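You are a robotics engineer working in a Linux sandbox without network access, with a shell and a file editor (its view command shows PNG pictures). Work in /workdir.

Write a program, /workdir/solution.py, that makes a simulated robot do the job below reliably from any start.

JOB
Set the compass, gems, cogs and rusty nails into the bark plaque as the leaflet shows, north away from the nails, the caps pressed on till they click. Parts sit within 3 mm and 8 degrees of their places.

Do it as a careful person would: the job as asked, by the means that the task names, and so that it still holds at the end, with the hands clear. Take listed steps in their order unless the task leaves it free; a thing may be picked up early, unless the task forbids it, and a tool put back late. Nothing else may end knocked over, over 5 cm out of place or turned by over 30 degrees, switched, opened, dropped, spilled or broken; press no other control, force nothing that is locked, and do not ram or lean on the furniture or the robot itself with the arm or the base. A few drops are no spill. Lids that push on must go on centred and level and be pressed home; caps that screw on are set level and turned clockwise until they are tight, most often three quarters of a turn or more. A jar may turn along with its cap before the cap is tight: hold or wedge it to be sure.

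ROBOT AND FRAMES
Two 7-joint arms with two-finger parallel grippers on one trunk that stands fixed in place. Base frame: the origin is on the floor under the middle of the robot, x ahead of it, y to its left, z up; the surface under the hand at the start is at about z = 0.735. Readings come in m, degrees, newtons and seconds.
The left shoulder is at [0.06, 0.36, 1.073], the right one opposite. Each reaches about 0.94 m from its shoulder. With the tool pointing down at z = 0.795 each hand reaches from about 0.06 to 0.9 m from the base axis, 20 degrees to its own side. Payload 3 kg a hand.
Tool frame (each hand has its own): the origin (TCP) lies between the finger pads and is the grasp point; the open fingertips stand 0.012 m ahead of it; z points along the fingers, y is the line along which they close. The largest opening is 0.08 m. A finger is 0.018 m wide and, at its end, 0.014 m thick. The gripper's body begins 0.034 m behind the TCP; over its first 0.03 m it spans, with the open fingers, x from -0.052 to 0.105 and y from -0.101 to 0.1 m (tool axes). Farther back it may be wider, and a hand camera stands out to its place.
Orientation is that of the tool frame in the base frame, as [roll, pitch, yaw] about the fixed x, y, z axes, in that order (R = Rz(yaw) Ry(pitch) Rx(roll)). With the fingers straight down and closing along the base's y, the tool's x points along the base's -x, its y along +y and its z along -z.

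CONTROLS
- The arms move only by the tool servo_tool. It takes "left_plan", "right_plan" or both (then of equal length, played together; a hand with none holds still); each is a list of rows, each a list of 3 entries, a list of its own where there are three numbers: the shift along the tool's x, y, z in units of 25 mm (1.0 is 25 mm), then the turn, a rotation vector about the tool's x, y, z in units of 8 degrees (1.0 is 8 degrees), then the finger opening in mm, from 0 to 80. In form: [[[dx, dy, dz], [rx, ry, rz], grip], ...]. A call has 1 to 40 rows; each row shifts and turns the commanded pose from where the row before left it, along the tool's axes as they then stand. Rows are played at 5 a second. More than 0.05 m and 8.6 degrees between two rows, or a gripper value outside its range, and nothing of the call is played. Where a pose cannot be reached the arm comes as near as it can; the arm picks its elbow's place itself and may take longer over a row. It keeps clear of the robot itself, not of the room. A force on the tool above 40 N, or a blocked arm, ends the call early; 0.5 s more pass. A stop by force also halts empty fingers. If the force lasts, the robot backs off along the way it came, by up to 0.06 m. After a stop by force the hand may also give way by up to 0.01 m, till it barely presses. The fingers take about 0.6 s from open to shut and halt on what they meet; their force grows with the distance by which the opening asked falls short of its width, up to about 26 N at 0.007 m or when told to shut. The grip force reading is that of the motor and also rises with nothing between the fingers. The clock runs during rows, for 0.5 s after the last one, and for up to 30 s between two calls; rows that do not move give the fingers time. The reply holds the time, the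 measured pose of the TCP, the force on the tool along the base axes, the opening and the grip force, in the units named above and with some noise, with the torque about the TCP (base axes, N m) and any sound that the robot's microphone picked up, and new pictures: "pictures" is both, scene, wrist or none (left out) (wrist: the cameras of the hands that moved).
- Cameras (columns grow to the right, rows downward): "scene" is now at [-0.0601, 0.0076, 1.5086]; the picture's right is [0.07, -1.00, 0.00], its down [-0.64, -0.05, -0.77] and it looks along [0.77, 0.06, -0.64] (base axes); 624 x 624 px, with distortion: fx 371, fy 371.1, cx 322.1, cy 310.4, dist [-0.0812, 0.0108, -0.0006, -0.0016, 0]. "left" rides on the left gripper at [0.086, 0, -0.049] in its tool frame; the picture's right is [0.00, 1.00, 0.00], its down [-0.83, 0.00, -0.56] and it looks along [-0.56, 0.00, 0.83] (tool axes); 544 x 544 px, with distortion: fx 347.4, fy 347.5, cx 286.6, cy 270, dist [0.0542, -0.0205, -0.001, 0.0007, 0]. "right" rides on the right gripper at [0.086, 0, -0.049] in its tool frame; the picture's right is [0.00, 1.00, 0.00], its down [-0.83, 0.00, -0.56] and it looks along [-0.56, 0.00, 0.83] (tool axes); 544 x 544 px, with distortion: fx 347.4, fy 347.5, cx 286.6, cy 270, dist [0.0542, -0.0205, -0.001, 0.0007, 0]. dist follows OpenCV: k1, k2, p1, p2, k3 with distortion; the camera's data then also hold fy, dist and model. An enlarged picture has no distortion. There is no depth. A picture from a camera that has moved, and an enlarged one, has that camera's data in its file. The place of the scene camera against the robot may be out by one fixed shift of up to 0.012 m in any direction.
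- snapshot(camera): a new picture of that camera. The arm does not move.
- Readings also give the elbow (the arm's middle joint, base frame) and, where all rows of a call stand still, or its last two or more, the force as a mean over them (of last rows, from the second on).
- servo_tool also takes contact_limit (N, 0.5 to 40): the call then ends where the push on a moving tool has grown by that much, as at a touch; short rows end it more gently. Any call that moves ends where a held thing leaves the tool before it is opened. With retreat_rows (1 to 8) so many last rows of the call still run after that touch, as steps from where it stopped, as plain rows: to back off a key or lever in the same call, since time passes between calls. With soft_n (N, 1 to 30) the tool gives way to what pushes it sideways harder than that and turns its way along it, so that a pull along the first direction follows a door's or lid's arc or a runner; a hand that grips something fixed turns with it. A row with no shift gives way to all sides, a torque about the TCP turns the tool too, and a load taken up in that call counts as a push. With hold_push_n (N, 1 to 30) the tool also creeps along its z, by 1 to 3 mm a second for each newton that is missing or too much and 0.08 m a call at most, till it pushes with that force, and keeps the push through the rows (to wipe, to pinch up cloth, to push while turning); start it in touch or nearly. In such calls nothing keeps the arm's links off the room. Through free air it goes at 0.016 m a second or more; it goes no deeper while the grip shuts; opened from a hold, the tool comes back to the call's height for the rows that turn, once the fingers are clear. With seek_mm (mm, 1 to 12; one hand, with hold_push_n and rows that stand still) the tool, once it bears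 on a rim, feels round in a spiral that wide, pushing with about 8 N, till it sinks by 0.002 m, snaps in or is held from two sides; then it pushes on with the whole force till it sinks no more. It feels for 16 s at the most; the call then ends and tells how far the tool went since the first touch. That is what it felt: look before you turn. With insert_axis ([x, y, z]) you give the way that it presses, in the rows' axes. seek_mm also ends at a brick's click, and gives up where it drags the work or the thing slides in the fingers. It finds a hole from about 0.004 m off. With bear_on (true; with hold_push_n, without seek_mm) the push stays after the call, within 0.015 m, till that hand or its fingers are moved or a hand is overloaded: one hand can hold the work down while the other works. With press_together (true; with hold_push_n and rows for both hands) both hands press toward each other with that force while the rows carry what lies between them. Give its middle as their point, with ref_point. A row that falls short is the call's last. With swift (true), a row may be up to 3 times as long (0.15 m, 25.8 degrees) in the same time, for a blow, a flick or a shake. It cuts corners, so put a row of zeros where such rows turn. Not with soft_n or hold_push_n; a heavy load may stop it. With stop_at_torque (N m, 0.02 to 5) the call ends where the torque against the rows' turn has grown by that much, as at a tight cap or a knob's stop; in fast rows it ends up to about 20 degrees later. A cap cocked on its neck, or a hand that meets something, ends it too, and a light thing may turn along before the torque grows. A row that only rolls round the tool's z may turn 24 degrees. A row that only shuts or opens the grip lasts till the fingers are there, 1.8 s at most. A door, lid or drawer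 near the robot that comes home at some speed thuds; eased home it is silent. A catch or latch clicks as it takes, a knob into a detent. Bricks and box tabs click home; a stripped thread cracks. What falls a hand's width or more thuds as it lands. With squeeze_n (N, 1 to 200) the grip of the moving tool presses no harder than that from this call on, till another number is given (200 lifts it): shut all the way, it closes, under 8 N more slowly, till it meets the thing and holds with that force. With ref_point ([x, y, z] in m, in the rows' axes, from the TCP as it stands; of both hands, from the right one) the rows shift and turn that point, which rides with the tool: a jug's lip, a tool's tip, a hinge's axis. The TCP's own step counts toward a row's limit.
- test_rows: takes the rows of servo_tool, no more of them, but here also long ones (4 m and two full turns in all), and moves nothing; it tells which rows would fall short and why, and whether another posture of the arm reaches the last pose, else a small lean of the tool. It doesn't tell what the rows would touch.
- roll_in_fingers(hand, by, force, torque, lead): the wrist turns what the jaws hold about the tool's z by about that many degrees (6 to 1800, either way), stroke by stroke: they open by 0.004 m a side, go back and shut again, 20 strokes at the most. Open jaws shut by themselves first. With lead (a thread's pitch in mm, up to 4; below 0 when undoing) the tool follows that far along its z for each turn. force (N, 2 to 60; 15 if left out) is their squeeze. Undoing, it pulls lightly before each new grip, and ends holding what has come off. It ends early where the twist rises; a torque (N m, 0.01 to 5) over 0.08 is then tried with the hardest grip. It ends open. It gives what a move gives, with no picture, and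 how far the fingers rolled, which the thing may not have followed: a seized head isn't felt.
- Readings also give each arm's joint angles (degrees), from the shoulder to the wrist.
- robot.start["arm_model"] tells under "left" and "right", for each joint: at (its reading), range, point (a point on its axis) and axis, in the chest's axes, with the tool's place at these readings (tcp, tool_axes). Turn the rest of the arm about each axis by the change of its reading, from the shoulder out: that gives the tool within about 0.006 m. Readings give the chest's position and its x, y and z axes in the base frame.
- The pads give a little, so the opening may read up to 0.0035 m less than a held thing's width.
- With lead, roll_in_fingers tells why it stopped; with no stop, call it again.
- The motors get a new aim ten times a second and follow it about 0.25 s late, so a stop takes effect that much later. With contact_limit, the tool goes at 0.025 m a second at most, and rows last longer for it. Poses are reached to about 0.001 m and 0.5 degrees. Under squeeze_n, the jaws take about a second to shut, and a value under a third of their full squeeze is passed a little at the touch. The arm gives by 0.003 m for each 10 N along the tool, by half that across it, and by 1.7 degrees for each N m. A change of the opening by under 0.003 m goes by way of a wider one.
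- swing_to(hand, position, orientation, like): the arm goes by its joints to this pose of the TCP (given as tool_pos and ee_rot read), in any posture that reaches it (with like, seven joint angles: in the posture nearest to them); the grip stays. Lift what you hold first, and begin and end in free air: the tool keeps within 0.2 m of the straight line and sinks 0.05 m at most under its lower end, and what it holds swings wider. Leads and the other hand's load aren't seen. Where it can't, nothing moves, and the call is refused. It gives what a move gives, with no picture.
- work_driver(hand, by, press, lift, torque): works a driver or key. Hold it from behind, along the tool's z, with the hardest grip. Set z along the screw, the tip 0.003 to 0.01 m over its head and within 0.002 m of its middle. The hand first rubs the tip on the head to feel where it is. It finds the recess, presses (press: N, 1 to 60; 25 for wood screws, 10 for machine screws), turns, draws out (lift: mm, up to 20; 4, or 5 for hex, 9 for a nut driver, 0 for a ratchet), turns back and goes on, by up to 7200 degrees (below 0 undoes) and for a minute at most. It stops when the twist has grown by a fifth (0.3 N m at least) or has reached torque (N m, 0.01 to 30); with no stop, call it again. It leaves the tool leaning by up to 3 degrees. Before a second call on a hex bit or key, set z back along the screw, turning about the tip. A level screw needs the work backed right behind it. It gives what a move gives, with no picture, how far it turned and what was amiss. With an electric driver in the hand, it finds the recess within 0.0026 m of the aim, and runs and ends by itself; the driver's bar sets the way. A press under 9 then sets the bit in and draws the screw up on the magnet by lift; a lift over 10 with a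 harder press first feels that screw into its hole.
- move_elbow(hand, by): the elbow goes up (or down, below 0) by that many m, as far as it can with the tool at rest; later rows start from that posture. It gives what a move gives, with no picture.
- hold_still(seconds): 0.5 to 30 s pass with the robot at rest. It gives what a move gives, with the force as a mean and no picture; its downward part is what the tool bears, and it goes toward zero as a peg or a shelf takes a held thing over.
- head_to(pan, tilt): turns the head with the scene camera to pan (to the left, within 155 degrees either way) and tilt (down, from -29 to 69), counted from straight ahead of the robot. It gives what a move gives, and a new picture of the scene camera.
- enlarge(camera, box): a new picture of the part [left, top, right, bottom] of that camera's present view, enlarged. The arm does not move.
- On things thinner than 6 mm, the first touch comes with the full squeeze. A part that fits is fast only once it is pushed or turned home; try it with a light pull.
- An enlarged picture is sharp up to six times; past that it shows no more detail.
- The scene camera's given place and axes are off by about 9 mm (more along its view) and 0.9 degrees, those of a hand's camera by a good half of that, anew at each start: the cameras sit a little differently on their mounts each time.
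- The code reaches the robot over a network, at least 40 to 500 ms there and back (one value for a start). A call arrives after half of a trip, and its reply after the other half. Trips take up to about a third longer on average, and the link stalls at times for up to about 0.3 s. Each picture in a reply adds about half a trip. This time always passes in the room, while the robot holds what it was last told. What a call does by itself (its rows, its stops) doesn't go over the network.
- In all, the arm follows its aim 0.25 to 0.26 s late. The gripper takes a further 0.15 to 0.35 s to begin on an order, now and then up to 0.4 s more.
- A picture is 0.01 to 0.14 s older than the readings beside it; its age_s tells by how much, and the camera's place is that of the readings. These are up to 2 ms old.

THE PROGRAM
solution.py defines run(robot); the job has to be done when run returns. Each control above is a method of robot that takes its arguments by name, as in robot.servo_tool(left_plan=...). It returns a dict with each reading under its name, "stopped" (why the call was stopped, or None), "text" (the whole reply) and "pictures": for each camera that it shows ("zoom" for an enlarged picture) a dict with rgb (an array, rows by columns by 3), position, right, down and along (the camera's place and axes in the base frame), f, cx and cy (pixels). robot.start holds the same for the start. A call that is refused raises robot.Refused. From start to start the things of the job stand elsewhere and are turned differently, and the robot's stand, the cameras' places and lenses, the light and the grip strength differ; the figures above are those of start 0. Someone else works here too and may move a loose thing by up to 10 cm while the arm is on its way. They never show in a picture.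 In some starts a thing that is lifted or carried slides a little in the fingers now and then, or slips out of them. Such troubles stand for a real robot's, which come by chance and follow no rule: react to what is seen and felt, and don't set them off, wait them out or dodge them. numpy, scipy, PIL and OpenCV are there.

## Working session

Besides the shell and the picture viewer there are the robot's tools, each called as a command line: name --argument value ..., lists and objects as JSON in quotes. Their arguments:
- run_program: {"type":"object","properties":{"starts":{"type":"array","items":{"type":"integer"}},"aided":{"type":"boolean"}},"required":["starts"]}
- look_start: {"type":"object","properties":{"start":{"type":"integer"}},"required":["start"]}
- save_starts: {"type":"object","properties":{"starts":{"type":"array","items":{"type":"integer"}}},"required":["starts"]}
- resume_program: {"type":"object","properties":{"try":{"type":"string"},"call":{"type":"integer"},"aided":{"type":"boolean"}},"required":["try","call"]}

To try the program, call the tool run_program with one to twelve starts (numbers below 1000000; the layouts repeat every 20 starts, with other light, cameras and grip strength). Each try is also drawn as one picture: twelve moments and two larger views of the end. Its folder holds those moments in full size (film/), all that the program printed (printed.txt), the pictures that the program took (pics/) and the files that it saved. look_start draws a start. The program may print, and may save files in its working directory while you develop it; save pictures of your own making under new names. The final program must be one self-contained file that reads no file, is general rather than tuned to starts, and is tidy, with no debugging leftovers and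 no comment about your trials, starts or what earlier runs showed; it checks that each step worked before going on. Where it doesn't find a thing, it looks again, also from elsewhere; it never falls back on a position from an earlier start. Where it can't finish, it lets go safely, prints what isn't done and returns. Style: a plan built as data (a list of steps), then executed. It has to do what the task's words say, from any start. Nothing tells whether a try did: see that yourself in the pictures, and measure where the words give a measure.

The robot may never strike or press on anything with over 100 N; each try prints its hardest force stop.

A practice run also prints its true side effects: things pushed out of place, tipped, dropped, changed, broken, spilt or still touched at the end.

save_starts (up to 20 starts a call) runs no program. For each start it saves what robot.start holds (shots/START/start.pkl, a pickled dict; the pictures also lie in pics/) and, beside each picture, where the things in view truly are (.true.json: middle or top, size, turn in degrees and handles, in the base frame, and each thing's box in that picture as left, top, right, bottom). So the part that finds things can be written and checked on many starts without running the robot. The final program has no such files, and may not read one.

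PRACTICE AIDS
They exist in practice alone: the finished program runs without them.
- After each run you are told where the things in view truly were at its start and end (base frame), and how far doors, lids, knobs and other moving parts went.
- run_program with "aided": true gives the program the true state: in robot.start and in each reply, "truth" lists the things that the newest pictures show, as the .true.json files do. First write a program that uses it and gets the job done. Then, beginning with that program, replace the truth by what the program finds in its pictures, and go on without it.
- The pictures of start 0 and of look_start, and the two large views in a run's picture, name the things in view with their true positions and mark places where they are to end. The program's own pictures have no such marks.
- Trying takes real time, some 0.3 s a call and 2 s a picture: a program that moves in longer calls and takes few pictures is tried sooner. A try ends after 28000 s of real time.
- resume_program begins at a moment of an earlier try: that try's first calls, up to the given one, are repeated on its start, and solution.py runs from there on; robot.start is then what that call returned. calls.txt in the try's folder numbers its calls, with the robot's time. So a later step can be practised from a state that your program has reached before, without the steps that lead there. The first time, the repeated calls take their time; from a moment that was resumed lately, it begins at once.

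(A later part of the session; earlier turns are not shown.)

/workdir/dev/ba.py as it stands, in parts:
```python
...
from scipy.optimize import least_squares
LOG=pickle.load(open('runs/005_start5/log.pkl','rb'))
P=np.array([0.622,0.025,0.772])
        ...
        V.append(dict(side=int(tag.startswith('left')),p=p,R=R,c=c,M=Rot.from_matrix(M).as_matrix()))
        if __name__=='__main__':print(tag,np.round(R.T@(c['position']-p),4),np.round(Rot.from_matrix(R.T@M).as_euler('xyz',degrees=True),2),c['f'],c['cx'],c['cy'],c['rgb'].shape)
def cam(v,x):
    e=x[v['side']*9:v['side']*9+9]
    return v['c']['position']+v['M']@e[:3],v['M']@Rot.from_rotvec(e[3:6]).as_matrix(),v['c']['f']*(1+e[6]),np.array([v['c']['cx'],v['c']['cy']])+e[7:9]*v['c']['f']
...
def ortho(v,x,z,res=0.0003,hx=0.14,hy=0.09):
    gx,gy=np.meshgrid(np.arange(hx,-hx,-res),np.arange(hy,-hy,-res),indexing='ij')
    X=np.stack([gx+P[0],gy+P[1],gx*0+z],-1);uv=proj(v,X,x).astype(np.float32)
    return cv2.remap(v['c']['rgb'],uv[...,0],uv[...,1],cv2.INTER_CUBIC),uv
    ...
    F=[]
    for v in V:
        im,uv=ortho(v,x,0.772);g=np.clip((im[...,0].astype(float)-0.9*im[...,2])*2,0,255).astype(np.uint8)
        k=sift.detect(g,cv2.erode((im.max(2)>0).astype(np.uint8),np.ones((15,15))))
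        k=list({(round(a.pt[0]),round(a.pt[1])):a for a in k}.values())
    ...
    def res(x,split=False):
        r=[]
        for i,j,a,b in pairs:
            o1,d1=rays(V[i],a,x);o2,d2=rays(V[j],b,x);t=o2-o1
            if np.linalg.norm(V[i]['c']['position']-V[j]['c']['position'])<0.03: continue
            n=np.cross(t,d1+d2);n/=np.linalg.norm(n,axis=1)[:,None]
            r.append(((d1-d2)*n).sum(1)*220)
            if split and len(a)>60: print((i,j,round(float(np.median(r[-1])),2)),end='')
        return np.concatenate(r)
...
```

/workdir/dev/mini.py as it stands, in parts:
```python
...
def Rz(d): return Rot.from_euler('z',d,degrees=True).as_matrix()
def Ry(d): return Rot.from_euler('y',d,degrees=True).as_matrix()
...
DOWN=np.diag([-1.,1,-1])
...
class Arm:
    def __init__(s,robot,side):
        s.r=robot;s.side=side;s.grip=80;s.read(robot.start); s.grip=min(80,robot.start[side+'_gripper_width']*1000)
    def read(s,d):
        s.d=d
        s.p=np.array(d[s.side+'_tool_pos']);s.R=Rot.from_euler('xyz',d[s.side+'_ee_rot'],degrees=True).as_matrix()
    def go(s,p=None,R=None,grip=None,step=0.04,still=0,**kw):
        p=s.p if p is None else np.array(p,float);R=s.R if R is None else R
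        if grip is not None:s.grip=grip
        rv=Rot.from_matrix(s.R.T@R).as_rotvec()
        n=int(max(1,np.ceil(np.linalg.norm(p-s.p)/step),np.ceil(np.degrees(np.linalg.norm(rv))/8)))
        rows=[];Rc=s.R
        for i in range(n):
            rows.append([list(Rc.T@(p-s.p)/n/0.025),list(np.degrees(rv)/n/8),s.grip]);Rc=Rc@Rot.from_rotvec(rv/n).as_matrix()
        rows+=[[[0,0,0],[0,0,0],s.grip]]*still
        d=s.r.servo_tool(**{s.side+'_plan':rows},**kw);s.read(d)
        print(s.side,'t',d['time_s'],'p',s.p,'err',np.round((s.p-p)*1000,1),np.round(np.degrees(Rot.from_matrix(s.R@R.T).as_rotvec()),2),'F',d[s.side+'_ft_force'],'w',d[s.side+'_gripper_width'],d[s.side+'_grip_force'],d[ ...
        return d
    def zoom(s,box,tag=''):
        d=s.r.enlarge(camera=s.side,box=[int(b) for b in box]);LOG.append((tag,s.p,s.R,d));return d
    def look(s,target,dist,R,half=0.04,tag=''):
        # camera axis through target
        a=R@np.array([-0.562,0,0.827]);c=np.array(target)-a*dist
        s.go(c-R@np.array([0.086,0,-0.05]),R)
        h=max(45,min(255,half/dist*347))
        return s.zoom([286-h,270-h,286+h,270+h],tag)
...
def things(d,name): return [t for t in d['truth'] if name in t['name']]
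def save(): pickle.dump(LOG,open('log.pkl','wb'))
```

run_program --starts '[5]' --aided true

```text
start 5: the program ran to its end; ended at 82 s after 65 calls; force stops 0; side effects: none; picture: runs/006_start5/film.png
truly, at the start (base frame, m): brass bezel middle [0.584, -0.306, 0.759], turned -25.0 degrees; large compass middle [0.683, -0.171, 0.761], turned 19.0 degrees; teal resin gem middle [0.481, -0.077, 0.762], turned 95.0 degrees; orange resin gem middle [0.755, -0.17, 0.762], turned 169.0 degrees; large brass cog middle [0.48, -0.157, 0.757], turned 78.0 degrees; medium copper cog middle [0.687, -0.082, 0.757], turned -92.0 degrees; small steel cog middle [0.507, -0.274, 0.757], turned -33.0 degrees; long rusty nail middle [0.602, 0.225, 0.768], turned -90.0 degrees; long rusty nail middle [0.65, 0.225, 0.768], turned -90.0 degrees; long rusty nail middle [0.698, 0.225, 0.768], turned -90.0 degrees; black dome cap middle [0.511, 0.237, 0.76], turned 107.0 degrees; black dome cap middle [0.534, 0.349, 0.76], turned -44.0 degrees; black dome cap middle [0.439, 0.175, 0.742], turned 43.0 degrees; folded blue t-shirt middle [0.664, -0.524, 0.764], turned -89.0 degrees; folded blue t-shirt middle [0.681, -0.519, 0.744], turned -91.0 degrees; bark plaque middle [0.622, 0.025, 0.772], turned -90.0 degrees
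truly, at the end (base frame, m): brass bezel middle [0.584, -0.306, 0.759], turned -25.0 degrees; large compass middle [0.683, -0.171, 0.761], turned 19.0 degrees; teal resin gem middle [0.481, -0.077, 0.762], turned 95.0 degrees; orange resin gem middle [0.755, -0.17, 0.762], turned 169.0 degrees; large brass cog middle [0.48, -0.157, 0.757], turned 78.0 degrees; medium copper cog middle [0.687, -0.082, 0.757], turned -92.0 degrees; small steel cog middle [0.507, -0.274, 0.757], turned -33.0 degrees; long rusty nail middle [0.602, 0.225, 0.768], turned -90.0 degrees; long rusty nail middle [0.65, 0.225, 0.768], turned -90.0 degrees; long rusty nail middle [0.698, 0.225, 0.768], turned -90.0 degrees; black dome cap middle [0.511, 0.237, 0.76], turned 107.0 degrees; black dome cap middle [0.534, 0.349, 0.76], turned -44.0 degrees; black dome cap middle [0.439, 0.175, 0.742], turned 43.0 degrees; bark plaque middle [0.622, 0.025, 0.772], turned -90.0 degrees; plaque work board middle [0.627, 0.025, 0.751], turned -90.0 degrees; plaque leaflet middle [0.899, -0.04, 0.868], turned -88.0 degrees
4.7, 99.9, -4.1, 43.7, 30.2] 47.5
[-0.2 -0.4  1.1] [-180.0, 0.0, 180.0] [23.4, 36.6, 4.7, 99.9, -4.1, 43.7, 30.2] 48.8
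[0.3 0.2 1.1] [-180.0, 0.0, 180.0] [23.3, 36.5, 4.7, 100.0, -4.1, 43.6, 30.1] 50.0
[0.2 0.1 1.1] [-180.0, 0.0, 180.0] [23.3, 36.5, 4.7, 100.0, -4.1, 43.6, 30.1] 51.3
[0.3 0.  1.1] [-180.0, 0.0, 180.0] [23.3, 36.5, 4.7, 100.0, -4.1, 43.6, 30.1] 52.5
[0.3 0.1 1.1] [-180.0, 0.0, 180.0] [23.3, 36.5, 4.7, 100.0, -4.1, 43.6, 30.1] 53.8
[0.3 0.1 1.1] [-180.0, 0.0, 180.0] [23.3, 36.5, 4.7, 100.0, -4.1, 43.6, 30.1] 55.1
[0.2 0.  1.1] [-180.0, 0.0, 180.0] [23.3, 36.5, 4.7, 100.0, -4.1, 43.6, 30.1] 56.4
[0.2 0.  1.1] [-180.0, 0.0, 180.0] [23.3, 36.5, 4.7, 100.0, -4.1, 43.6, 30.1] 57.6
[0.  1.3 1.1] [-180.0, 0.0, 180.0] [23.2, 36.5, 4.7, 100.1, -4.1, 43.6, 30.0] 58.9
big
[-0.7  0.8 -3.1] [-180.0, 0.0, 180.0] [23.3, 36.8, 4.7, 100.2, -4.1, 43.1, 30.1] 60.2
[-0.9  1.2  1.4] [-180.0, 0.0, 180.0] [23.3, 36.4, 4.7, 100.3, -4.1, 43.5, 30.1] 61.4
[-0.5  0.8 -3.9] [-180.0, 0.0, 180.0] [23.3, 36.9, 4.7, 100.2, -4.1, 43.0, 30.1] 62.7
[-0.2  0.8  1. ] [-180.0, 0.0, 180.0] [23.3, 36.5, 4.7, 100.2, -4.1, 43.6, 30.1] 64.0
[-0.3  0.6 -4.1] [-180.0, 0.0, 180.0] [23.3, 37.0, 4.7, 100.1, -4.1, 43.1, 30.1] 65.3
[-0.4  0.7  1.3] [-180.0, 0.0, 180.0] [23.3, 36.4, 4.7, 100.1, -4.1, 43.6, 30.1] 66.6
[ 0.9  0.7 -3.4] [-180.0, 0.0, 180.0] [23.3, 37.1, 4.7, 99.8, -4.1, 43.2, 30.1] 67.9
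[0.6 0.8 0.9] [-180.0, 0.0, 180.0] [23.3, 36.6, 4.7, 99.9, -4.1, 43.7, 30.0] 69.1
cl
[0.6 0.7 1. ] [-180.0, 0.0, 180.0] [23.3, 36.6, 4.7, 99.9, -4.1, 43.6, 30.0] 70.2
[-0.3  0.7 -0.5] [-180.0, 0.0, 180.0] [23.3, 36.6, 4.7, 100.1, -4.1, 43.4, 30.1] 71.2
[ 0.   0.9 -0.5] [-180.0, 0.0, 180.0] [23.3, 36.7, 4.7, 100.0, -4.1, 43.5, 30.1] 72.3
[ 0.1  1.1 -1.3] [-180.0, 0.0, 180.0] [23.3, 36.8, 4.7, 100.0, -4.1, 43.4, 30.1] 73.3
[ 0.2  2.  -1.5] [-180.0, 0.0, 180.0] [23.2, 36.7, 4.7, 100.2, -4.1, 43.3, 30.0] 74.5
[ 0.1  0.9 -2.2] [-180.0, 0.0, 180.0] [23.3, 36.9, 4.7, 100.0, -4.1, 43.3, 30.1] 75.6
[ 0.3  2.1 -2.4] [-180.0, 0.0, 180.0] [23.2, 36.8, 4.7, 100.2, -4.1, 43.2, 30.0] 76.6
[ 0.3  2.  -2.3] [-180.0, 0.0, 180.0] [23.2, 36.8, 4.7, 100.1, -4.1, 43.2, 30.0] 77.7
[ 0.   0.8 -2.4] [-180.0, 0.0, 180.0] [23.3, 36.9, 4.7, 100.0, -4.1, 43.3, 30.1] 78.8
[ 0.   0.9 -3.5] [-180.0, 0.0, 180.0] [23.3, 37.0, 4.7, 100.0, -4.1, 43.2, 30.1] 79.8
[ 0.   0.9 -4.4] [-180.0, 0.0, 180.0] [23.3, 37.1, 4.7, 100.0, -4.1, 43.1, 30.1] 80.9
[ 1.2  1.1 -4.3] [-180.0, 0.0, 180.0] [23.3, 37.2, 4.6, 99.7, -4.1, 43.2, 30.0] 82.0
```

```bash
cd /workdir; head -n 38 runs/006_start5/printed.txt | cut -c1-120
```

```text
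left t 2.7 p [0.6506 0.0511 0.8486] err [ 0.6  1.1 -1.4] [-0.  0. -0.] F [0.1, 0.1, -0.5] w 0.0798 0.1 None []
[ 0.  -1.3  1.3] [-180.0, 0.0, 180.0] [23.4, 36.6, 4.8, 99.9, -4.1, 43.7, 30.3] 4.0
[ 0.  -1.2  1.3] [-180.0, 0.0, 180.0] [23.4, 36.6, 4.8, 99.9, -4.1, 43.7, 30.3] 5.2
[ 0.  -1.2  1.3] [-180.0, 0.0, 180.0] [23.4, 36.6, 4.8, 99.9, -4.1, 43.7, 30.3] 6.4
[ 0.  -1.2  1.3] [-180.0, 0.0, 180.0] [23.4, 36.6, 4.8, 99.9, -4.1, 43.7, 30.3] 7.7
[ 0.  -1.2  1.3] [-180.0, 0.0, 180.0] [23.4, 36.6, 4.8, 99.9, -4.1, 43.7, 30.3] 9.0
[ 0.  -1.2  1.3] [-180.0, 0.0, 180.0] [23.4, 36.6, 4.8, 99.9, -4.1, 43.7, 30.3] 10.3
[-1.3 -1.3  1.3] [-180.0, 0.0, 180.0] [23.5, 36.5, 4.8, 100.1, -4.1, 43.6, 30.3] 11.5
[-1.2 -1.3  1.2] [-180.0, 0.0, 180.0] [23.5, 36.5, 4.8, 100.1, -4.1, 43.6, 30.3] 12.8
[-1.2 -1.3  1.2] [-180.0, 0.0, 180.0] [23.5, 36.5, 4.8, 100.1, -4.1, 43.6, 30.3] 14.1
[-1.2 -1.3  1.2] [-180.0, 0.0, 180.0] [23.5, 36.5, 4.8, 100.1, -4.1, 43.6, 30.3] 15.4
[-2.1 -2.1  1.3] [-180.0, 0.0, 180.0] [23.6, 36.4, 4.8, 100.2, -4.1, 43.5, 30.4] 16.7
[-2.  -2.1  1.2] [-180.0, 0.0, 180.0] [23.6, 36.4, 4.8, 100.2, -4.1, 43.5, 30.4] 18.0
[-2.1 -2.1  1.2] [-180.0, 0.0, 180.0] [23.6, 36.4, 4.8, 100.2, -4.1, 43.5, 30.4] 19.3
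[-3.2 -2.1  2.3] [-180.0, 0.0, 180.0] [23.6, 36.2, 4.8, 100.5, -4.1, 43.5, 30.5] 20.6
[-3.2 -2.   2.2] [-180.0, 0.0, 180.0] [23.6, 36.2, 4.8, 100.5, -4.1, 43.5, 30.5] 21.8
[-3.2 -1.6  1.8] [-180.0, 0.0, 180.0] [23.6, 36.2, 4.8, 100.5, -4.1, 43.5, 30.4] 23.1
[-3.2 -1.7  1.9] [-180.0, 0.0, 180.0] [23.6, 36.2, 4.8, 100.5, -4.1, 43.5, 30.4] 24.3
[-2.2 -1.8  0.9] [-180.0, 0.0, 180.0] [23.5, 36.4, 4.8, 100.3, -4.1, 43.5, 30.4] 25.6
[-2.2 -2.   1.9] [-180.0, 0.0, 180.0] [23.5, 36.3, 4.8, 100.3, -4.1, 43.6, 30.4] 26.9
[-2.2 -2.   1.8] [-180.0, 0.0, 180.0] [23.5, 36.3, 4.8, 100.3, -4.1, 43.6, 30.4] 28.1
[-2.1 -2.1  0.9] [-180.0, 0.0, 180.0] [23.5, 36.4, 4.8, 100.3, -4.1, 43.5, 30.4] 29.5
[-2.1 -2.1  0.9] [-180.0, 0.0, 180.0] [23.5, 36.4, 4.8, 100.3, -4.1, 43.5, 30.4] 30.7
[-1.3 -1.8  0.8] [-180.0, 0.0, 180.0] [23.5, 36.6, 4.8, 100.0, -4.1, 43.6, 30.4] 32.0
[-1.3 -1.8  0.8] [-180.0, 0.0, 180.0] [23.5, 36.6, 4.8, 100.0, -4.1, 43.6, 30.4] 33.3
[-1.4 -1.9  0.8] [-180.0, 0.0, 180.0] [23.5, 36.6, 4.8, 100.0, -4.1, 43.6, 30.4] 34.6
[-1.3 -1.9  0.8] [-180.0, 0.0, 180.0] [23.5, 36.6, 4.8, 100.0, -4.1, 43.6, 30.4] 35.8
[-1.2 -0.8  0.8] [-180.0, 0.0, 180.0] [23.4, 36.5, 4.8, 100.2, -4.1, 43.5, 30.3] 37.1
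[-0.8 -1.   0.8] [-180.0, 0.0, 180.0] [23.4, 36.6, 4.7, 100.0, -4.1, 43.6, 30.3] 38.3
[ 0.3 -1.8  1.2] [-180.0, 0.0, 180.0] [23.5, 36.7, 4.7, 99.7, -4.1, 43.8, 30.3] 39.7
[ 0.3 -1.8  1.3] [-180.0, 0.0, 180.0] [23.5, 36.7, 4.7, 99.7, -4.1, 43.8, 30.3] 41.0
[ 0.3 -1.8  1.3] [-180.0, 0.0, 180.0] [23.5, 36.7, 4.7, 99.7, -4.1, 43.8, 30.3] 42.2
[ 0.3 -1.8  1.3] [-180.0, 0.0, 180.0] [23.5, 36.7, 4.7, 99.7, -4.1, 43.8, 30.3] 43.6
y
[ 0.3 -1.8  1.3] [-180.0, 0.0, 180.0] [23.5, 36.7, 4.7, 99.7, -4.1, 43.8, 30.3] 44.9
[ 1.  -0.6  1.4] [-180.0, 0.0, 180.0] [23.4, 36.7, 4.7, 99.6, -4.1, 43.8, 30.1] 46.2
[-0.2 -0.4  1.1] [-180.0, 0.0, 180.0] [23.4, 36.6, 4.7, 99.9, -4.1, 43.7, 30.2] 47.5
[-0.2 -0.4  1.1] [-180.0, 0.0, 180.0] [23.4, 36.6, 4.7, 99.9, -4.1, 43.7, 30.2] 48.8
```

```bash
cd /workdir; python3 - <<'E'
s=open('dev/ba.py').read()
s=s.replace("def cam(v,x):","""for v in V:
    v['c']=dict(v['c'],position=v['p']+v['R']@np.array([0.086,0,-0.0498]));v['M']=v['R']@Rot.from_euler('xyz',[-34.25,0,90],degrees=True).as_matrix()
def cam(v,x):""").replace("if __name__=='__main__':print(tag","if 0:print(tag").replace('x5.npy','x5t.npy').replace("len(a)>60","len(a)>350")
open('dev/ba2.py','w').write(s)
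E
python3 dev/ba2.py
```

```text
190 42010
[[ -4.66  -2.21  -2.12  -9.21  -2.5   -0.76  17.06  -5.19   7.8 ]
 [  5.88   3.68  -0.89 -12.98 -13.89   8.4    7.26  -6.49  14.17]] 0.3779967078014326
[[ -4.77  -2.14  -2.82  -1.81   2.51  -4.04   0.24   0.     0.  ]
 [  5.94   3.71  -0.72   0.07  -7.43   5.33 -13.27   0.     0.  ]] 0.3841062934088797
[[-4.77 -1.99 -1.44 -1.09  2.66 -4.19  0.    0.    0.  ]
 [ 5.93  3.48 -2.13 -1.01 -7.51  5.16  0.    0.    0.  ]] 0.38755284183718874
(4, 1, 0.06)(6, 5, 0.03)(13, 4, 0.64)(14, 1, -0.28)(14, 11, -0.13)(15, 14, -0.16)(16, 14, -0.63)(16, 15, -0.35)(17, 16, -0.15)(18, 17, 0.37)(19, 17, 0.27)
```

```bash
cd /workdir; python3 - <<'E'
s=open('dev/mini.py').read()
s=s.replace("s.grip=min(80,robot.start[side+'_gripper_width']*1000)","s.grip=min(80,robot.start[side+'_gripper_width']*1000);s.cp=s.p;s.cR=s.R")
a=s.index("        p=s.p if p is None");b=s.index("        print(s.side")
s=s[:a]+'''        p=s.cp if p is None else np.array(p,float);R=s.cR if R is None else R
        if grip is not None:s.grip=grip
        rv=Rot.from_matrix(s.cR.T@R).as_rotvec()
        n=int(max(1,np.ceil(np.linalg.norm(p-s.cp)/step),np.ceil(np.degrees(np.linalg.norm(rv))/8)))
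        rows=[];Rc=s.cR
        for i in range(n):
            rows.append([list(Rc.T@(p-s.cp)/n/0.025),list(np.degrees(rv)/n/8),s.grip]);Rc=Rc@Rot.from_rotvec(rv/n).as_matrix()
        rows+=[[[0,0,0],[0,0,0],s.grip]]*still
        d=s.r.servo_tool(**{s.side+'_plan':rows},**kw);s.read(d);s.cp=p;s.cR=R
        if d['stopped'] or 'hold_push_n' in kw: s.cp=s.p;s.cR=s.R
        ex=[l for l in d['text'].split('\\n') if not l.startswith(('left','right','time','chest','head'))]
        if ex: print(ex)
'''+s[b:]
s=s.replace("s.go(c-R@np.array([0.086,0,-0.05]),R)","s.go(c-R@np.array([0.086,0,-0.05]),R,still=3)")
open('dev/mini.py','w').write(s)
E
cat dev/mini.py > solution.py; cat >> solution.py <<'E'
def run(robot):
    t0=time.time()
    L=Arm(robot,'left');R=Arm(robot,'right');S=robot.start
    P=np.array(things(S,'bark')[0]['centre'])
    for A,B,sg in ((R,L,1),(L,R,-1)):
        B.go([0.45,0.42*sg,1.05],DOWN)
        for yaw,pit,dist in [(0,0,0.24),(0,20,0.2),(0,-20,0.22),(-60,0,0.22),(45,15,0.2),(90,0,0.3),(90,-20,0.19),(135,10,0.2),(178,25,0.22),(178,10,0.2)]:
            A.look(P+[0.02,0,0],dist,Rz(yaw*sg)@Ry(pit)@DOWN,0.11,A.side+' plaque')
            A.zoom([286-80,270-110,286+80,270+50],A.side+' pins')
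        A.go([0.5,-0.2*sg,1.0],Rz(90*sg)@DOWN)
    save();print(time.time()-t0);print('.'*3000)
E
```

```text
(no output)
```

run_program --starts '[5]' --aided true

```text
start 5: the program ran to its end; ended at 90 s after 64 calls; force stops 0; side effects: none; picture: runs/007_start5/film.png
truly, at the start (base frame, m): brass bezel middle [0.584, -0.306, 0.759], turned -25.0 degrees; large compass middle [0.683, -0.171, 0.761], turned 19.0 degrees; teal resin gem middle [0.481, -0.077, 0.762], turned 95.0 degrees; orange resin gem middle [0.755, -0.17, 0.762], turned 169.0 degrees; large brass cog middle [0.48, -0.157, 0.757], turned 78.0 degrees; medium copper cog middle [0.687, -0.082, 0.757], turned -92.0 degrees; small steel cog middle [0.507, -0.274, 0.757], turned -33.0 degrees; long rusty nail middle [0.602, 0.225, 0.768], turned -90.0 degrees; long rusty nail middle [0.65, 0.225, 0.768], turned -90.0 degrees; long rusty nail middle [0.698, 0.225, 0.768], turned -90.0 degrees; black dome cap middle [0.511, 0.237, 0.76], turned 107.0 degrees; black dome cap middle [0.534, 0.349, 0.76], turned -44.0 degrees; black dome cap middle [0.439, 0.175, 0.742], turned 43.0 degrees; folded blue t-shirt middle [0.664, -0.524, 0.764], turned -89.0 degrees; folded blue t-shirt middle [0.681, -0.519, 0.744], turned -91.0 degrees; bark plaque middle [0.622, 0.025, 0.772], turned -90.0 degrees
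truly, at the end (base frame, m): brass bezel middle [0.584, -0.306, 0.759], turned -25.0 degrees; large compass middle [0.683, -0.171, 0.761], turned 19.0 degrees; teal resin gem middle [0.481, -0.077, 0.762], turned 95.0 degrees; orange resin gem middle [0.755, -0.17, 0.762], turned 169.0 degrees; large brass cog middle [0.48, -0.157, 0.757], turned 78.0 degrees; medium copper cog middle [0.687, -0.082, 0.757], turned -92.0 degrees; small steel cog middle [0.507, -0.274, 0.757], turned -33.0 degrees; long rusty nail middle [0.602, 0.225, 0.768], turned -90.0 degrees; long rusty nail middle [0.65, 0.225, 0.768], turned -90.0 degrees; long rusty nail middle [0.698, 0.225, 0.768], turned -90.0 degrees; black dome cap middle [0.511, 0.237, 0.76], turned 107.0 degrees; black dome cap middle [0.534, 0.349, 0.76], turned -44.0 degrees; black dome cap middle [0.439, 0.175, 0.742], turned 43.0 degrees; bark plaque middle [0.622, 0.025, 0.772], turned -90.0 degrees; plaque work board middle [0.627, 0.025, 0.751], turned -90.0 degrees; folded blue t-shirt middle [0.664, -0.524, 0.764], turned -89.0 degrees
....................................................................................................................................................................................................................................................................................................................................................................................................................................................................................................................................................................................................................................................................................................................................................................................................................................................................................................................................................................................................................................................................................................................................................................................................................................................................................................................................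...............................................................................................................................................................................................................................................................................................................................................................................................................................................................................................................................................................................................................................................................................................................................................................................................................................................................................................................................................................................................................................................................................................................................................................................................................................................................
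```

```bash
cd /workdir; head -n 12 runs/007_start5/printed.txt | cut -c1-100; sed -i 's/005_start5/007_start5/; s/len(a)>60/len(a)>330/' dev/ba.py dev/ba2.py; python3 dev/ba.py | cut -c1-600 | sed 's/ [0-9.]* 27.*//'; python3 dev/ba2.py
```

```text
left t 2.3 p [0.4505 0.4213 1.0491] err [ 0.5  1.3 -0.9] [-0.2 -0.1 -0. ] F [-0.2, -0.1, -0.6] w 0.0
right t 5.9 p [0.5922 0.0215 0.9211] err [-0.9 -3.5  0.6] [0. 0. 0.] F [0.6, -0.1, 0.9] w 0.0798 0.0
right t 9.2 p [0.6576 0.0238 0.8893] err [ 0.9 -1.2 -0.2] [0.19 0.1  0.13] F [-1.1, -0.5, 0.6] w 0.0
right t 12.7 p [0.5617 0.0248 0.8831] err [ 0.2 -0.2 -0. ] [ 0.  -0.  -0.1] F [0.3, -0.1, -0.5] w 0.
right t 16.8 p [0.6223 0.0574 0.9042] err [-0.9 -0.2  0.3] [-0.15  0.26  0.3 ] F [0.2, -0.6, 0.1] w 
right t 22.2 p [0.6448 0.0277 0.8912] err [-0.3 -0.4  0.9] [ 0.14 -0.14 -0.1 ] F [0.6, 0.0, 0.5] w 0
right t 25.9 p [ 0.6412 -0.059   0.9712] err [-0.8 -1.4  1.1] [-0.  -0.3 -0.1] F [-0.7, 0.2, -0.3] w
right t 29.0 p [ 0.6412 -0.0314  0.8661] err [-0.8 -0.2  0.5] [ 0.1  -0.09 -0.03] F [-0.3, -0.8, -0.
right t 32.8 p [0.6462 0.0204 0.891 ] err [-0.  -0.4  0.8] [ 0.  -0.  -0.1] F [0.7, 0.0, -0.7] w 0.0
right t 36.8 p [0.6207 0.0251 0.9082] err [ 0.3 -0.7  0.7] [ 0.18  0.09 -0.02] F [-0.2, -0.6, -0.7] 
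right t 39.8 p [0.6484 0.0233 0.891 ] err [ 0.4 -1.5  0.8] [ 0.1  -0.    0.12] F [-0.5, -0.1, -0.4] 
right t 44.2 p [ 0.5004 -0.2004  1.0024] err [ 0.4 -0.4  2.4] [ 0.2 -0.1 -0.1] F [-0.1, 0.9, -0.2] w
right plaque [ 0.0865  0.0004 -0.0495] [-3.426e+01 -5.000e-02  8.994e+01]
right plaque [ 0.0869  0.0005 -0.0495] [-34.3   -0.09  89.98]
right plaque [ 0.0861  0.0004 -0.0496] [-3.428e+01 -6.000e-02  8.995e+01]
right plaque [ 0.0868 -0.     -0.0495] [-3.431e+01  6.000e-02  9.001e+01]
right plaque [ 0.086   0.0007 -0.0494] [-34.23  -0.11  90.03]
right plaque [ 0.0852  0.0006 -0.0497] [-3.411e+01 -2.000e-02  9.003e+01]
right plaque [ 0.0853  0.0002 -0.0494] [-3.415e+01 -5.000e-02  8.996e+01]
right plaque [ 0.0854 -0.0002 -0.0498] [-3.412e+01 -2.000e-02  8.997e+01]
right plaque [ 0.0858 -0.0004 -0.0496] [-3.416e+01  7.000e-02  9.001e+01]
right plaque [ 0.0857 -0.0004 -0.0497] [-3.412e+01  1.000e-02  9.001e+01]
left plaque [ 0.0863  0.0003 -0.0502] [-3.427e+01 -7.000e-02  8.994e+01]
left plaque [ 0.0866  0.0001 -0.0497] [-3.430e+01 -3.000e-02  9.005e+01]
left plaque [ 0.0855  0.0002 -0.0501] [-3.423e+01 -1.000e-02  8.997e+01]
left plaque [ 0.0858  0.0001 -0.05  ] [-3.420e+01 -9.000e-02  9.002e+01]
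left plaque [ 0.0862 -0.0003 -0.0501] [-3.433e+01 -1.000e-02  8.997e+01]
left plaque [ 0.086   0.     -0.0501] [-3.427e+01  3.000e-02  8.997e+01]
left plaque [ 0.0857 -0.0006 -0.05  ] [-3.422e+01  7.000e-02  9.000e+01]
left plaque [ 0.0861 -0.0002 -0.0502] [-34.27   0.09  89.95]
left plaque [ 0.086  -0.0002 -0.0502] [-3.411e+01  4.000e-02  8.992e+01]
left plaque [ 0.086   0.0002 -0.0501] [-3.417e+01  6.000e-02  8.999e+01]
190 37719
[[ -4.5   -2.06  -0.87 -16.76  -1.1    1.75  21.17  -3.05  13.53]
 [  6.69   2.74  -2.38 -26.66 -13.86  10.86  25.65  -2.35  24.65]] 0.2590347485181387
[[ -4.53  -1.89  -2.02  -3.55   1.32   0.74  -3.72   0.     0.  ]
 [  6.81   2.92  -2.33  -3.65 -11.46  10.24  -4.06   0.     0.  ]] 0.26756952587015526
[[ -4.53  -1.92  -1.94  -3.75   1.42   0.67   0.     0.     0.  ]
 [  6.79   2.88  -2.32  -3.8  -11.47  10.17   0.     0.     0.  ]] 0.2681514339594782
(4, 1, -0.08)(8, 7, -0.13)(11, 4, -0.1)(13, 4, -0.34)(14, 1, 0.21)(14, 3, 0.11)(14, 11, 0.16)(15, 3, 0.44)(15, 14, 0.13)(16, 15, -0.04)(17, 8, 0.56)(17, 9, -0.17)(18, 7, 0.01)(18, 17, -0.13)(19, 7, 0.58)(19, 17, -0.17)
190 37699
[[ -5.27  -2.54  -0.3   -8.54   3.67  -3.46   8.16  -1.78   5.82]
 [  6.03   2.6   -1.78 -12.51 -12.53   6.26  10.55  -4.73   9.75]] 0.2025690930618393
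[[-5.3  -2.46 -0.75 -2.75  5.24 -4.73 -2.6   0.    0.  ]
 [ 6.08  2.67 -1.7  -3.23 -7.9   5.01 -2.58  0.    0.  ]] 0.2043033634020643
[[-5.3  -2.48 -0.73 -2.89  5.3  -4.76  0.    0.    0.  ]
 [ 6.07  2.65 -1.67 -3.31 -7.91  4.99  0.    0.    0.  ]] 0.2049867981445062
(4, 1, 0.01)(8, 7, 0.12)(13, 4, 0.02)(14, 3, -0.13)(14, 11, -0.1)(15, 3, 0.1)(15, 14, 0.28)(19, 17, -0.01)
```

```bash
cd /workdir; cat > dev/plq.py <<'E'
import sys;sys.path.insert(0,'dev')
from ba2 import *
x=np.load('dev/x5t.npy')
res=0.00025
zs=np.arange(0.752,0.795,0.0005)
cost=[];meds=[]
for z in zs:
    ims=np.array([ortho(v,x,z,0.0005,0.13,0.075)[0] for v in V]).astype(np.float32)
    ok=ims.max(3)>0
    g=np.log(np.maximum(ims[...,0]-0.95*ims[...,2],0)+8)
    g=np.array([(a-cv2.GaussianBlur(a,(0,0),4)) for a in g]);g[~ok]=np.nan
    m=np.nanmedian(g,0);c=np.nanmean(np.minimum(abs(g-m),0.3),0)
    cost.append(cv2.GaussianBlur(np.nan_to_num(c),(0,0),2.5))
H=zs[np.argmin(cost,0)];np.save('dev/H.npy',H)
hv=cv2.applyColorMap(np.clip((H-0.764)/0.016*255,0,255).astype(np.uint8),cv2.COLORMAP_JET)
outs=[cv2.resize(hv,None,fx=2,fy=2)]
for z in (0.770,0.775):
    ims=np.array([ortho(v,x,z,res,0.13,0.075)[0] for v in V]).astype(np.float32);ims[ims.max(3)==0]=np.nan
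    outs.append(np.clip(np.nanmedian(ims,0)[...,::-1]*1.4,0,255).astype(np.uint8).copy())
for o in outs:
    for a in range(-120,121,20):
        r=int((130-a)*4);cv2.line(o,(0,r),(12,r),(0,255,0));cv2.putText(o,str(a),(14,r+4),0,0.4,(0,255,0))
        for b in range(-60,61,20):cv2.circle(o,(int((75-b)*4),r),1,(0,255,0),-1)
cv2.imwrite('pics/a.png',np.hstack([o[:1040,:600] for o in outs]))
E
python3 dev/plq.py 2>&1 | tail -3
```

```text
  m=np.nanmedian(g,0);c=np.nanmean(np.minimum(abs(g-m),0.3),0)
/workdir/dev/plq.py:12: RuntimeWarning: Mean of empty slice
  m=np.nanmedian(g,0);c=np.nanmean(np.minimum(abs(g-m),0.3),0)
```

View /workdir/pics/a.png

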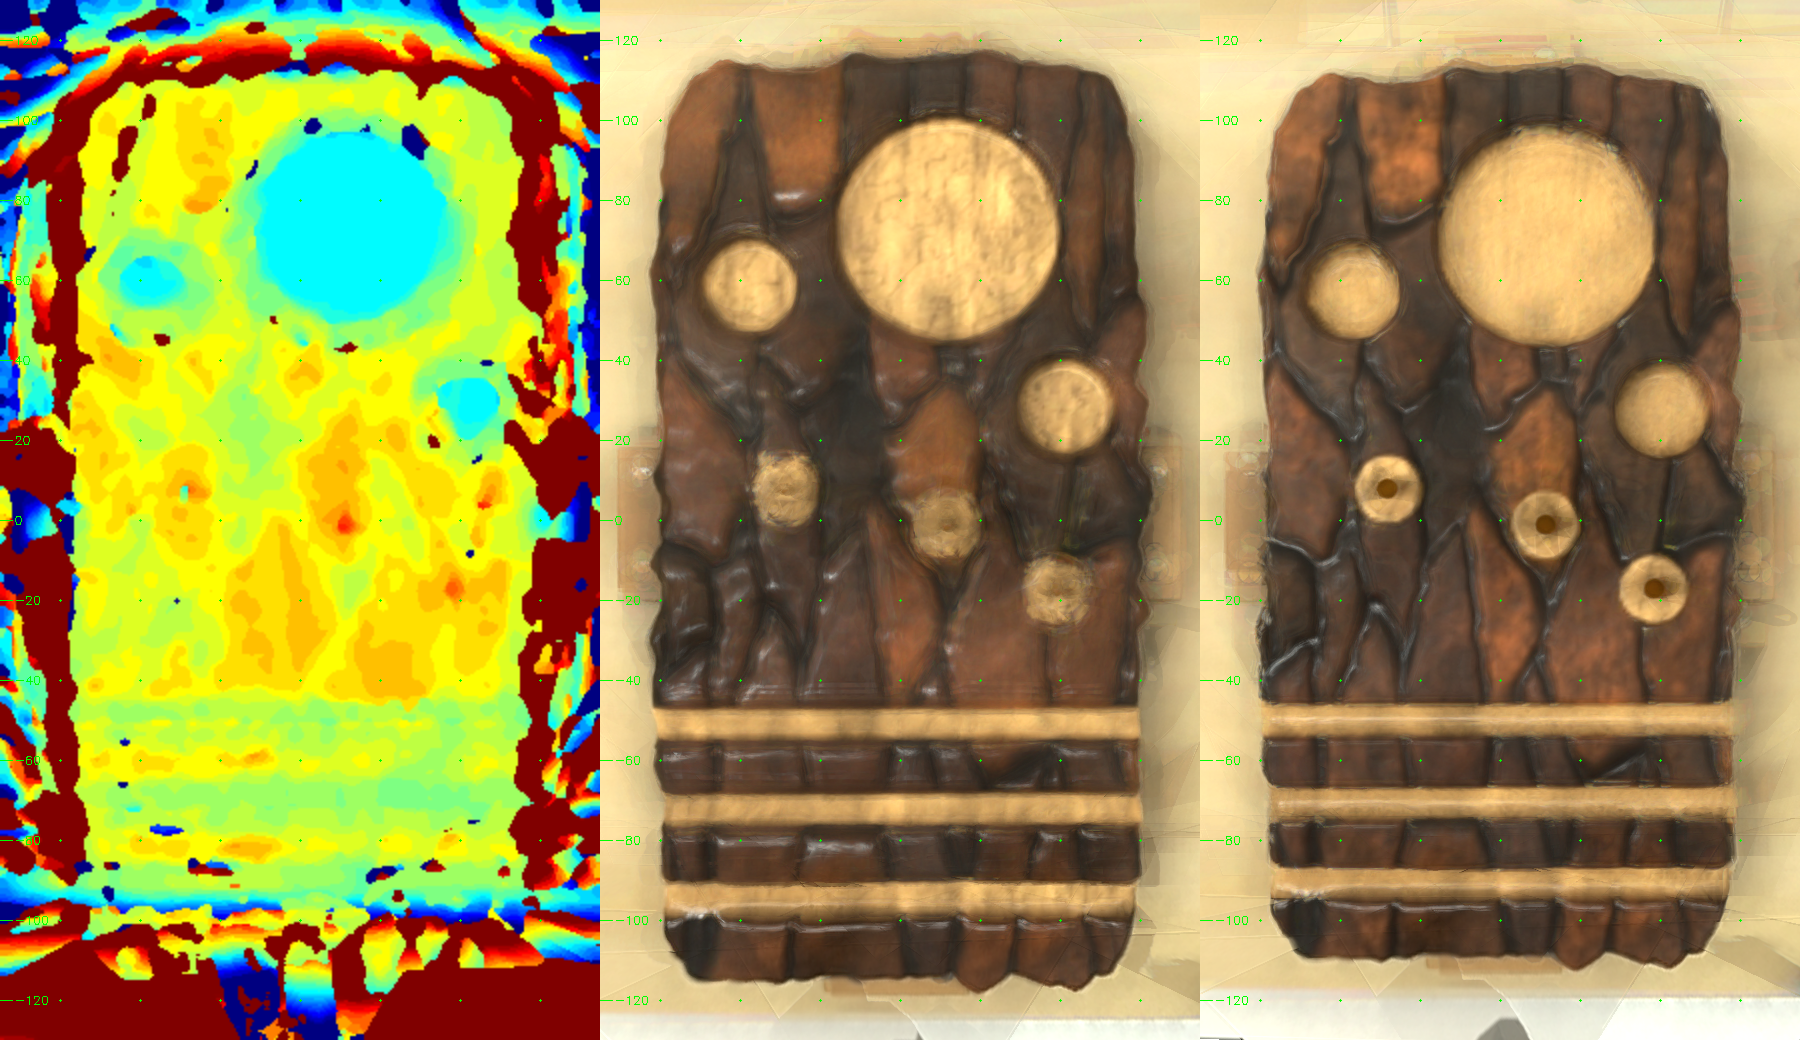

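```bash
cd /workdir; cat dev/mini.py > solution.py; cat >> solution.py <<'E'
def run(robot):
    t0=time.time()
    L=Arm(robot,'left');R=Arm(robot,'right');S=robot.start
    P=np.array(things(S,'bark')[0]['centre']);P[2]=0
    L.go([0.5,0.35,1.0],DOWN)
    R.look([0.845,-0.19,0.795],0.2,Ry(-28)@DOWN,0.075,'leaf')
    R.zoom([286-50,270-40,286+50,270+60],'leaf')
    R.go([0.6,-0.2,0.95],DOWN)
    def tr(A,n,near):
        return min(things(A.d,n) or things(S,n),key=lambda t:np.linalg.norm(np.array(t['centre'])[:2]-near[:2]))
    def job(A,n,i,dia,h,up,y0,y1,dst,cap=False):
        c=np.array(things(S,n)[i]['centre']);print('=====',n)
        A.go([c[0],c[1],0.88],Rz(y0)@DOWN,grip=min(80,dia+16),still=2)
        d=A.zoom([286-150,270-190,286+150,270+110],n+' before');A.d=d
        t=tr(A,n,c);print(t);c=np.array(t['centre']);z=c[2]-h/2+up+0.012
        A.go([c[0],c[1],z+0.03]);A.go([c[0],c[1],z],contact_limit=5)
        A.go(grip=0,still=2);g=A.p-[c[0],c[1],c[2]-h/2]
        A.go([c[0],c[1],0.84])
        T=P+dst+Rz(y1-y0)@g
        A.go([T[0],T[1],0.84],Rz((y0+y1)/2)@DOWN);A.go(R=Rz(y1)@DOWN)
        A.go(T+[0,0,0.022],still=2)
        d=A.zoom([286-130,284,286+130,544],n+' held');A.d=d;print(tr(A,n,T))
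        A.go(T-[0,0,0.003],step=0.002,contact_limit=4)
        print(tr(A,n,T))
        if cap:
            for f in (6,12,18,25):
                A.go(still=5,hold_push_n=f);print(tr(A,n,T))
        elif A.p[2]>T[2]+0.003 and n!='nail':
            A.go(still=5,hold_push_n=5,seek_mm=3);print(tr(A,n,T))
        A.go(grip=A.d[A.side+'_gripper_width']*1000+6,still=2)
        A.go(A.cp+[0,0,0.07],still=1)
        d=A.zoom([286-150,270-150,286+150,270+150],n+' after');A.d=d;print(tr(A,n,T),P+dst)
    job(R,'bezel',0,54,0.013,0.006,0,0,[0.072,-0.012,0.770])
    job(R,'teal',0,22,0.018,0.005,0,90,[0.058,0.037,0.770])
    job(R,'orange',0,22,0.018,0.005,0,20,[0.028,-0.041,0.770])
    job(R,'compass',0,45,0.016,0.009,109,0,[0.072,-0.012,0.773])
    job(R,'large brass',0,43,0.008,0.001,78,78,[0.008,0.028,0.775])
    job(R,'copper',0,33,0.008,0.001,90,90,[-0.001,-0.0115,0.775])
    job(R,'small steel',0,25,0.008,0.001,0,60,[-0.017,-0.0385,0.775])
    R.go([0.5,-0.35,1.0],DOWN)
    job(L,'cap',0,15,0.014,0.002,0,0,[0.008,0.028,0.783],True)
    job(L,'cap',1,15,0.014,0.002,0,0,[-0.001,-0.0115,0.783],True)
    job(L,'cap',2,15,0.014,0.002,0,30,[-0.017,-0.0385,0.783],True)
    job(L,'nail',0,8,0.007,0.001,-90,-90,[-0.071,0,0.772])
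    save();print(time.time()-t0);print(' '*3000)
E
```

```text
(no output)
```

run_program --starts '[5]' --aided true

```text
start 5: the program ran to its end; ended at 309 s after 174 calls; force stops 0; side effects: none; picture: runs/008_start5/film.png
truly, at the start (base frame, m): brass bezel middle [0.584, -0.306, 0.759], turned -25.0 degrees; large compass middle [0.683, -0.171, 0.761], turned 19.0 degrees; teal resin gem middle [0.481, -0.077, 0.762], turned 95.0 degrees; orange resin gem middle [0.755, -0.17, 0.762], turned 169.0 degrees; large brass cog middle [0.48, -0.157, 0.757], turned 78.0 degrees; medium copper cog middle [0.687, -0.082, 0.757], turned -92.0 degrees; small steel cog middle [0.507, -0.274, 0.757], turned -33.0 degrees; long rusty nail middle [0.602, 0.225, 0.768], turned -90.0 degrees; long rusty nail middle [0.65, 0.225, 0.768], turned -90.0 degrees; long rusty nail middle [0.698, 0.225, 0.768], turned -90.0 degrees; black dome cap middle [0.511, 0.237, 0.76], turned 107.0 degrees; black dome cap middle [0.534, 0.349, 0.76], turned -44.0 degrees; black dome cap middle [0.439, 0.175, 0.742], turned 43.0 degrees; folded blue t-shirt middle [0.664, -0.524, 0.764], turned -89.0 degrees; folded blue t-shirt middle [0.681, -0.519, 0.744], turned -91.0 degrees; bark plaque middle [0.622, 0.025, 0.772], turned -90.0 degrees
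truly, at the end (base frame, m): large compass middle [0.694, 0.015, 0.784], turned -89.0 degrees; teal resin gem middle [0.679, 0.062, 0.779], turned -174.0 degrees; orange resin gem middle [0.65, -0.015, 0.779], turned -170.0 degrees; large brass cog middle [0.629, 0.053, 0.779], turned 78.0 degrees; medium copper cog middle [0.621, 0.013, 0.779], turned -92.0 degrees; small steel cog middle [0.605, -0.014, 0.779], turned 25.0 degrees; long rusty nail middle [0.551, 0.024, 0.775], turned -90.0 degrees; long rusty nail middle [0.649, 0.225, 0.768], turned -90.0 degrees; long rusty nail middle [0.697, 0.225, 0.768], turned -90.0 degrees; black dome cap middle [0.63, 0.053, 0.79], turned 107.0 degrees; black dome cap middle [0.533, 0.349, 0.76], turned -44.0 degrees; black dome cap middle [0.605, -0.014, 0.79], turned 73.0 degrees; bark plaque middle [0.622, 0.025, 0.772], turned -90.0 degrees; plaque work board middle [0.626, 0.025, 0.751], turned -90.0 degrees; folded blue t-shirt middle [0.664, -0.524, 0.764], turned -89.0 degrees; folded blue t-shirt middle [0.681, -0.519, 0.744], turned -91.0 degrees
```

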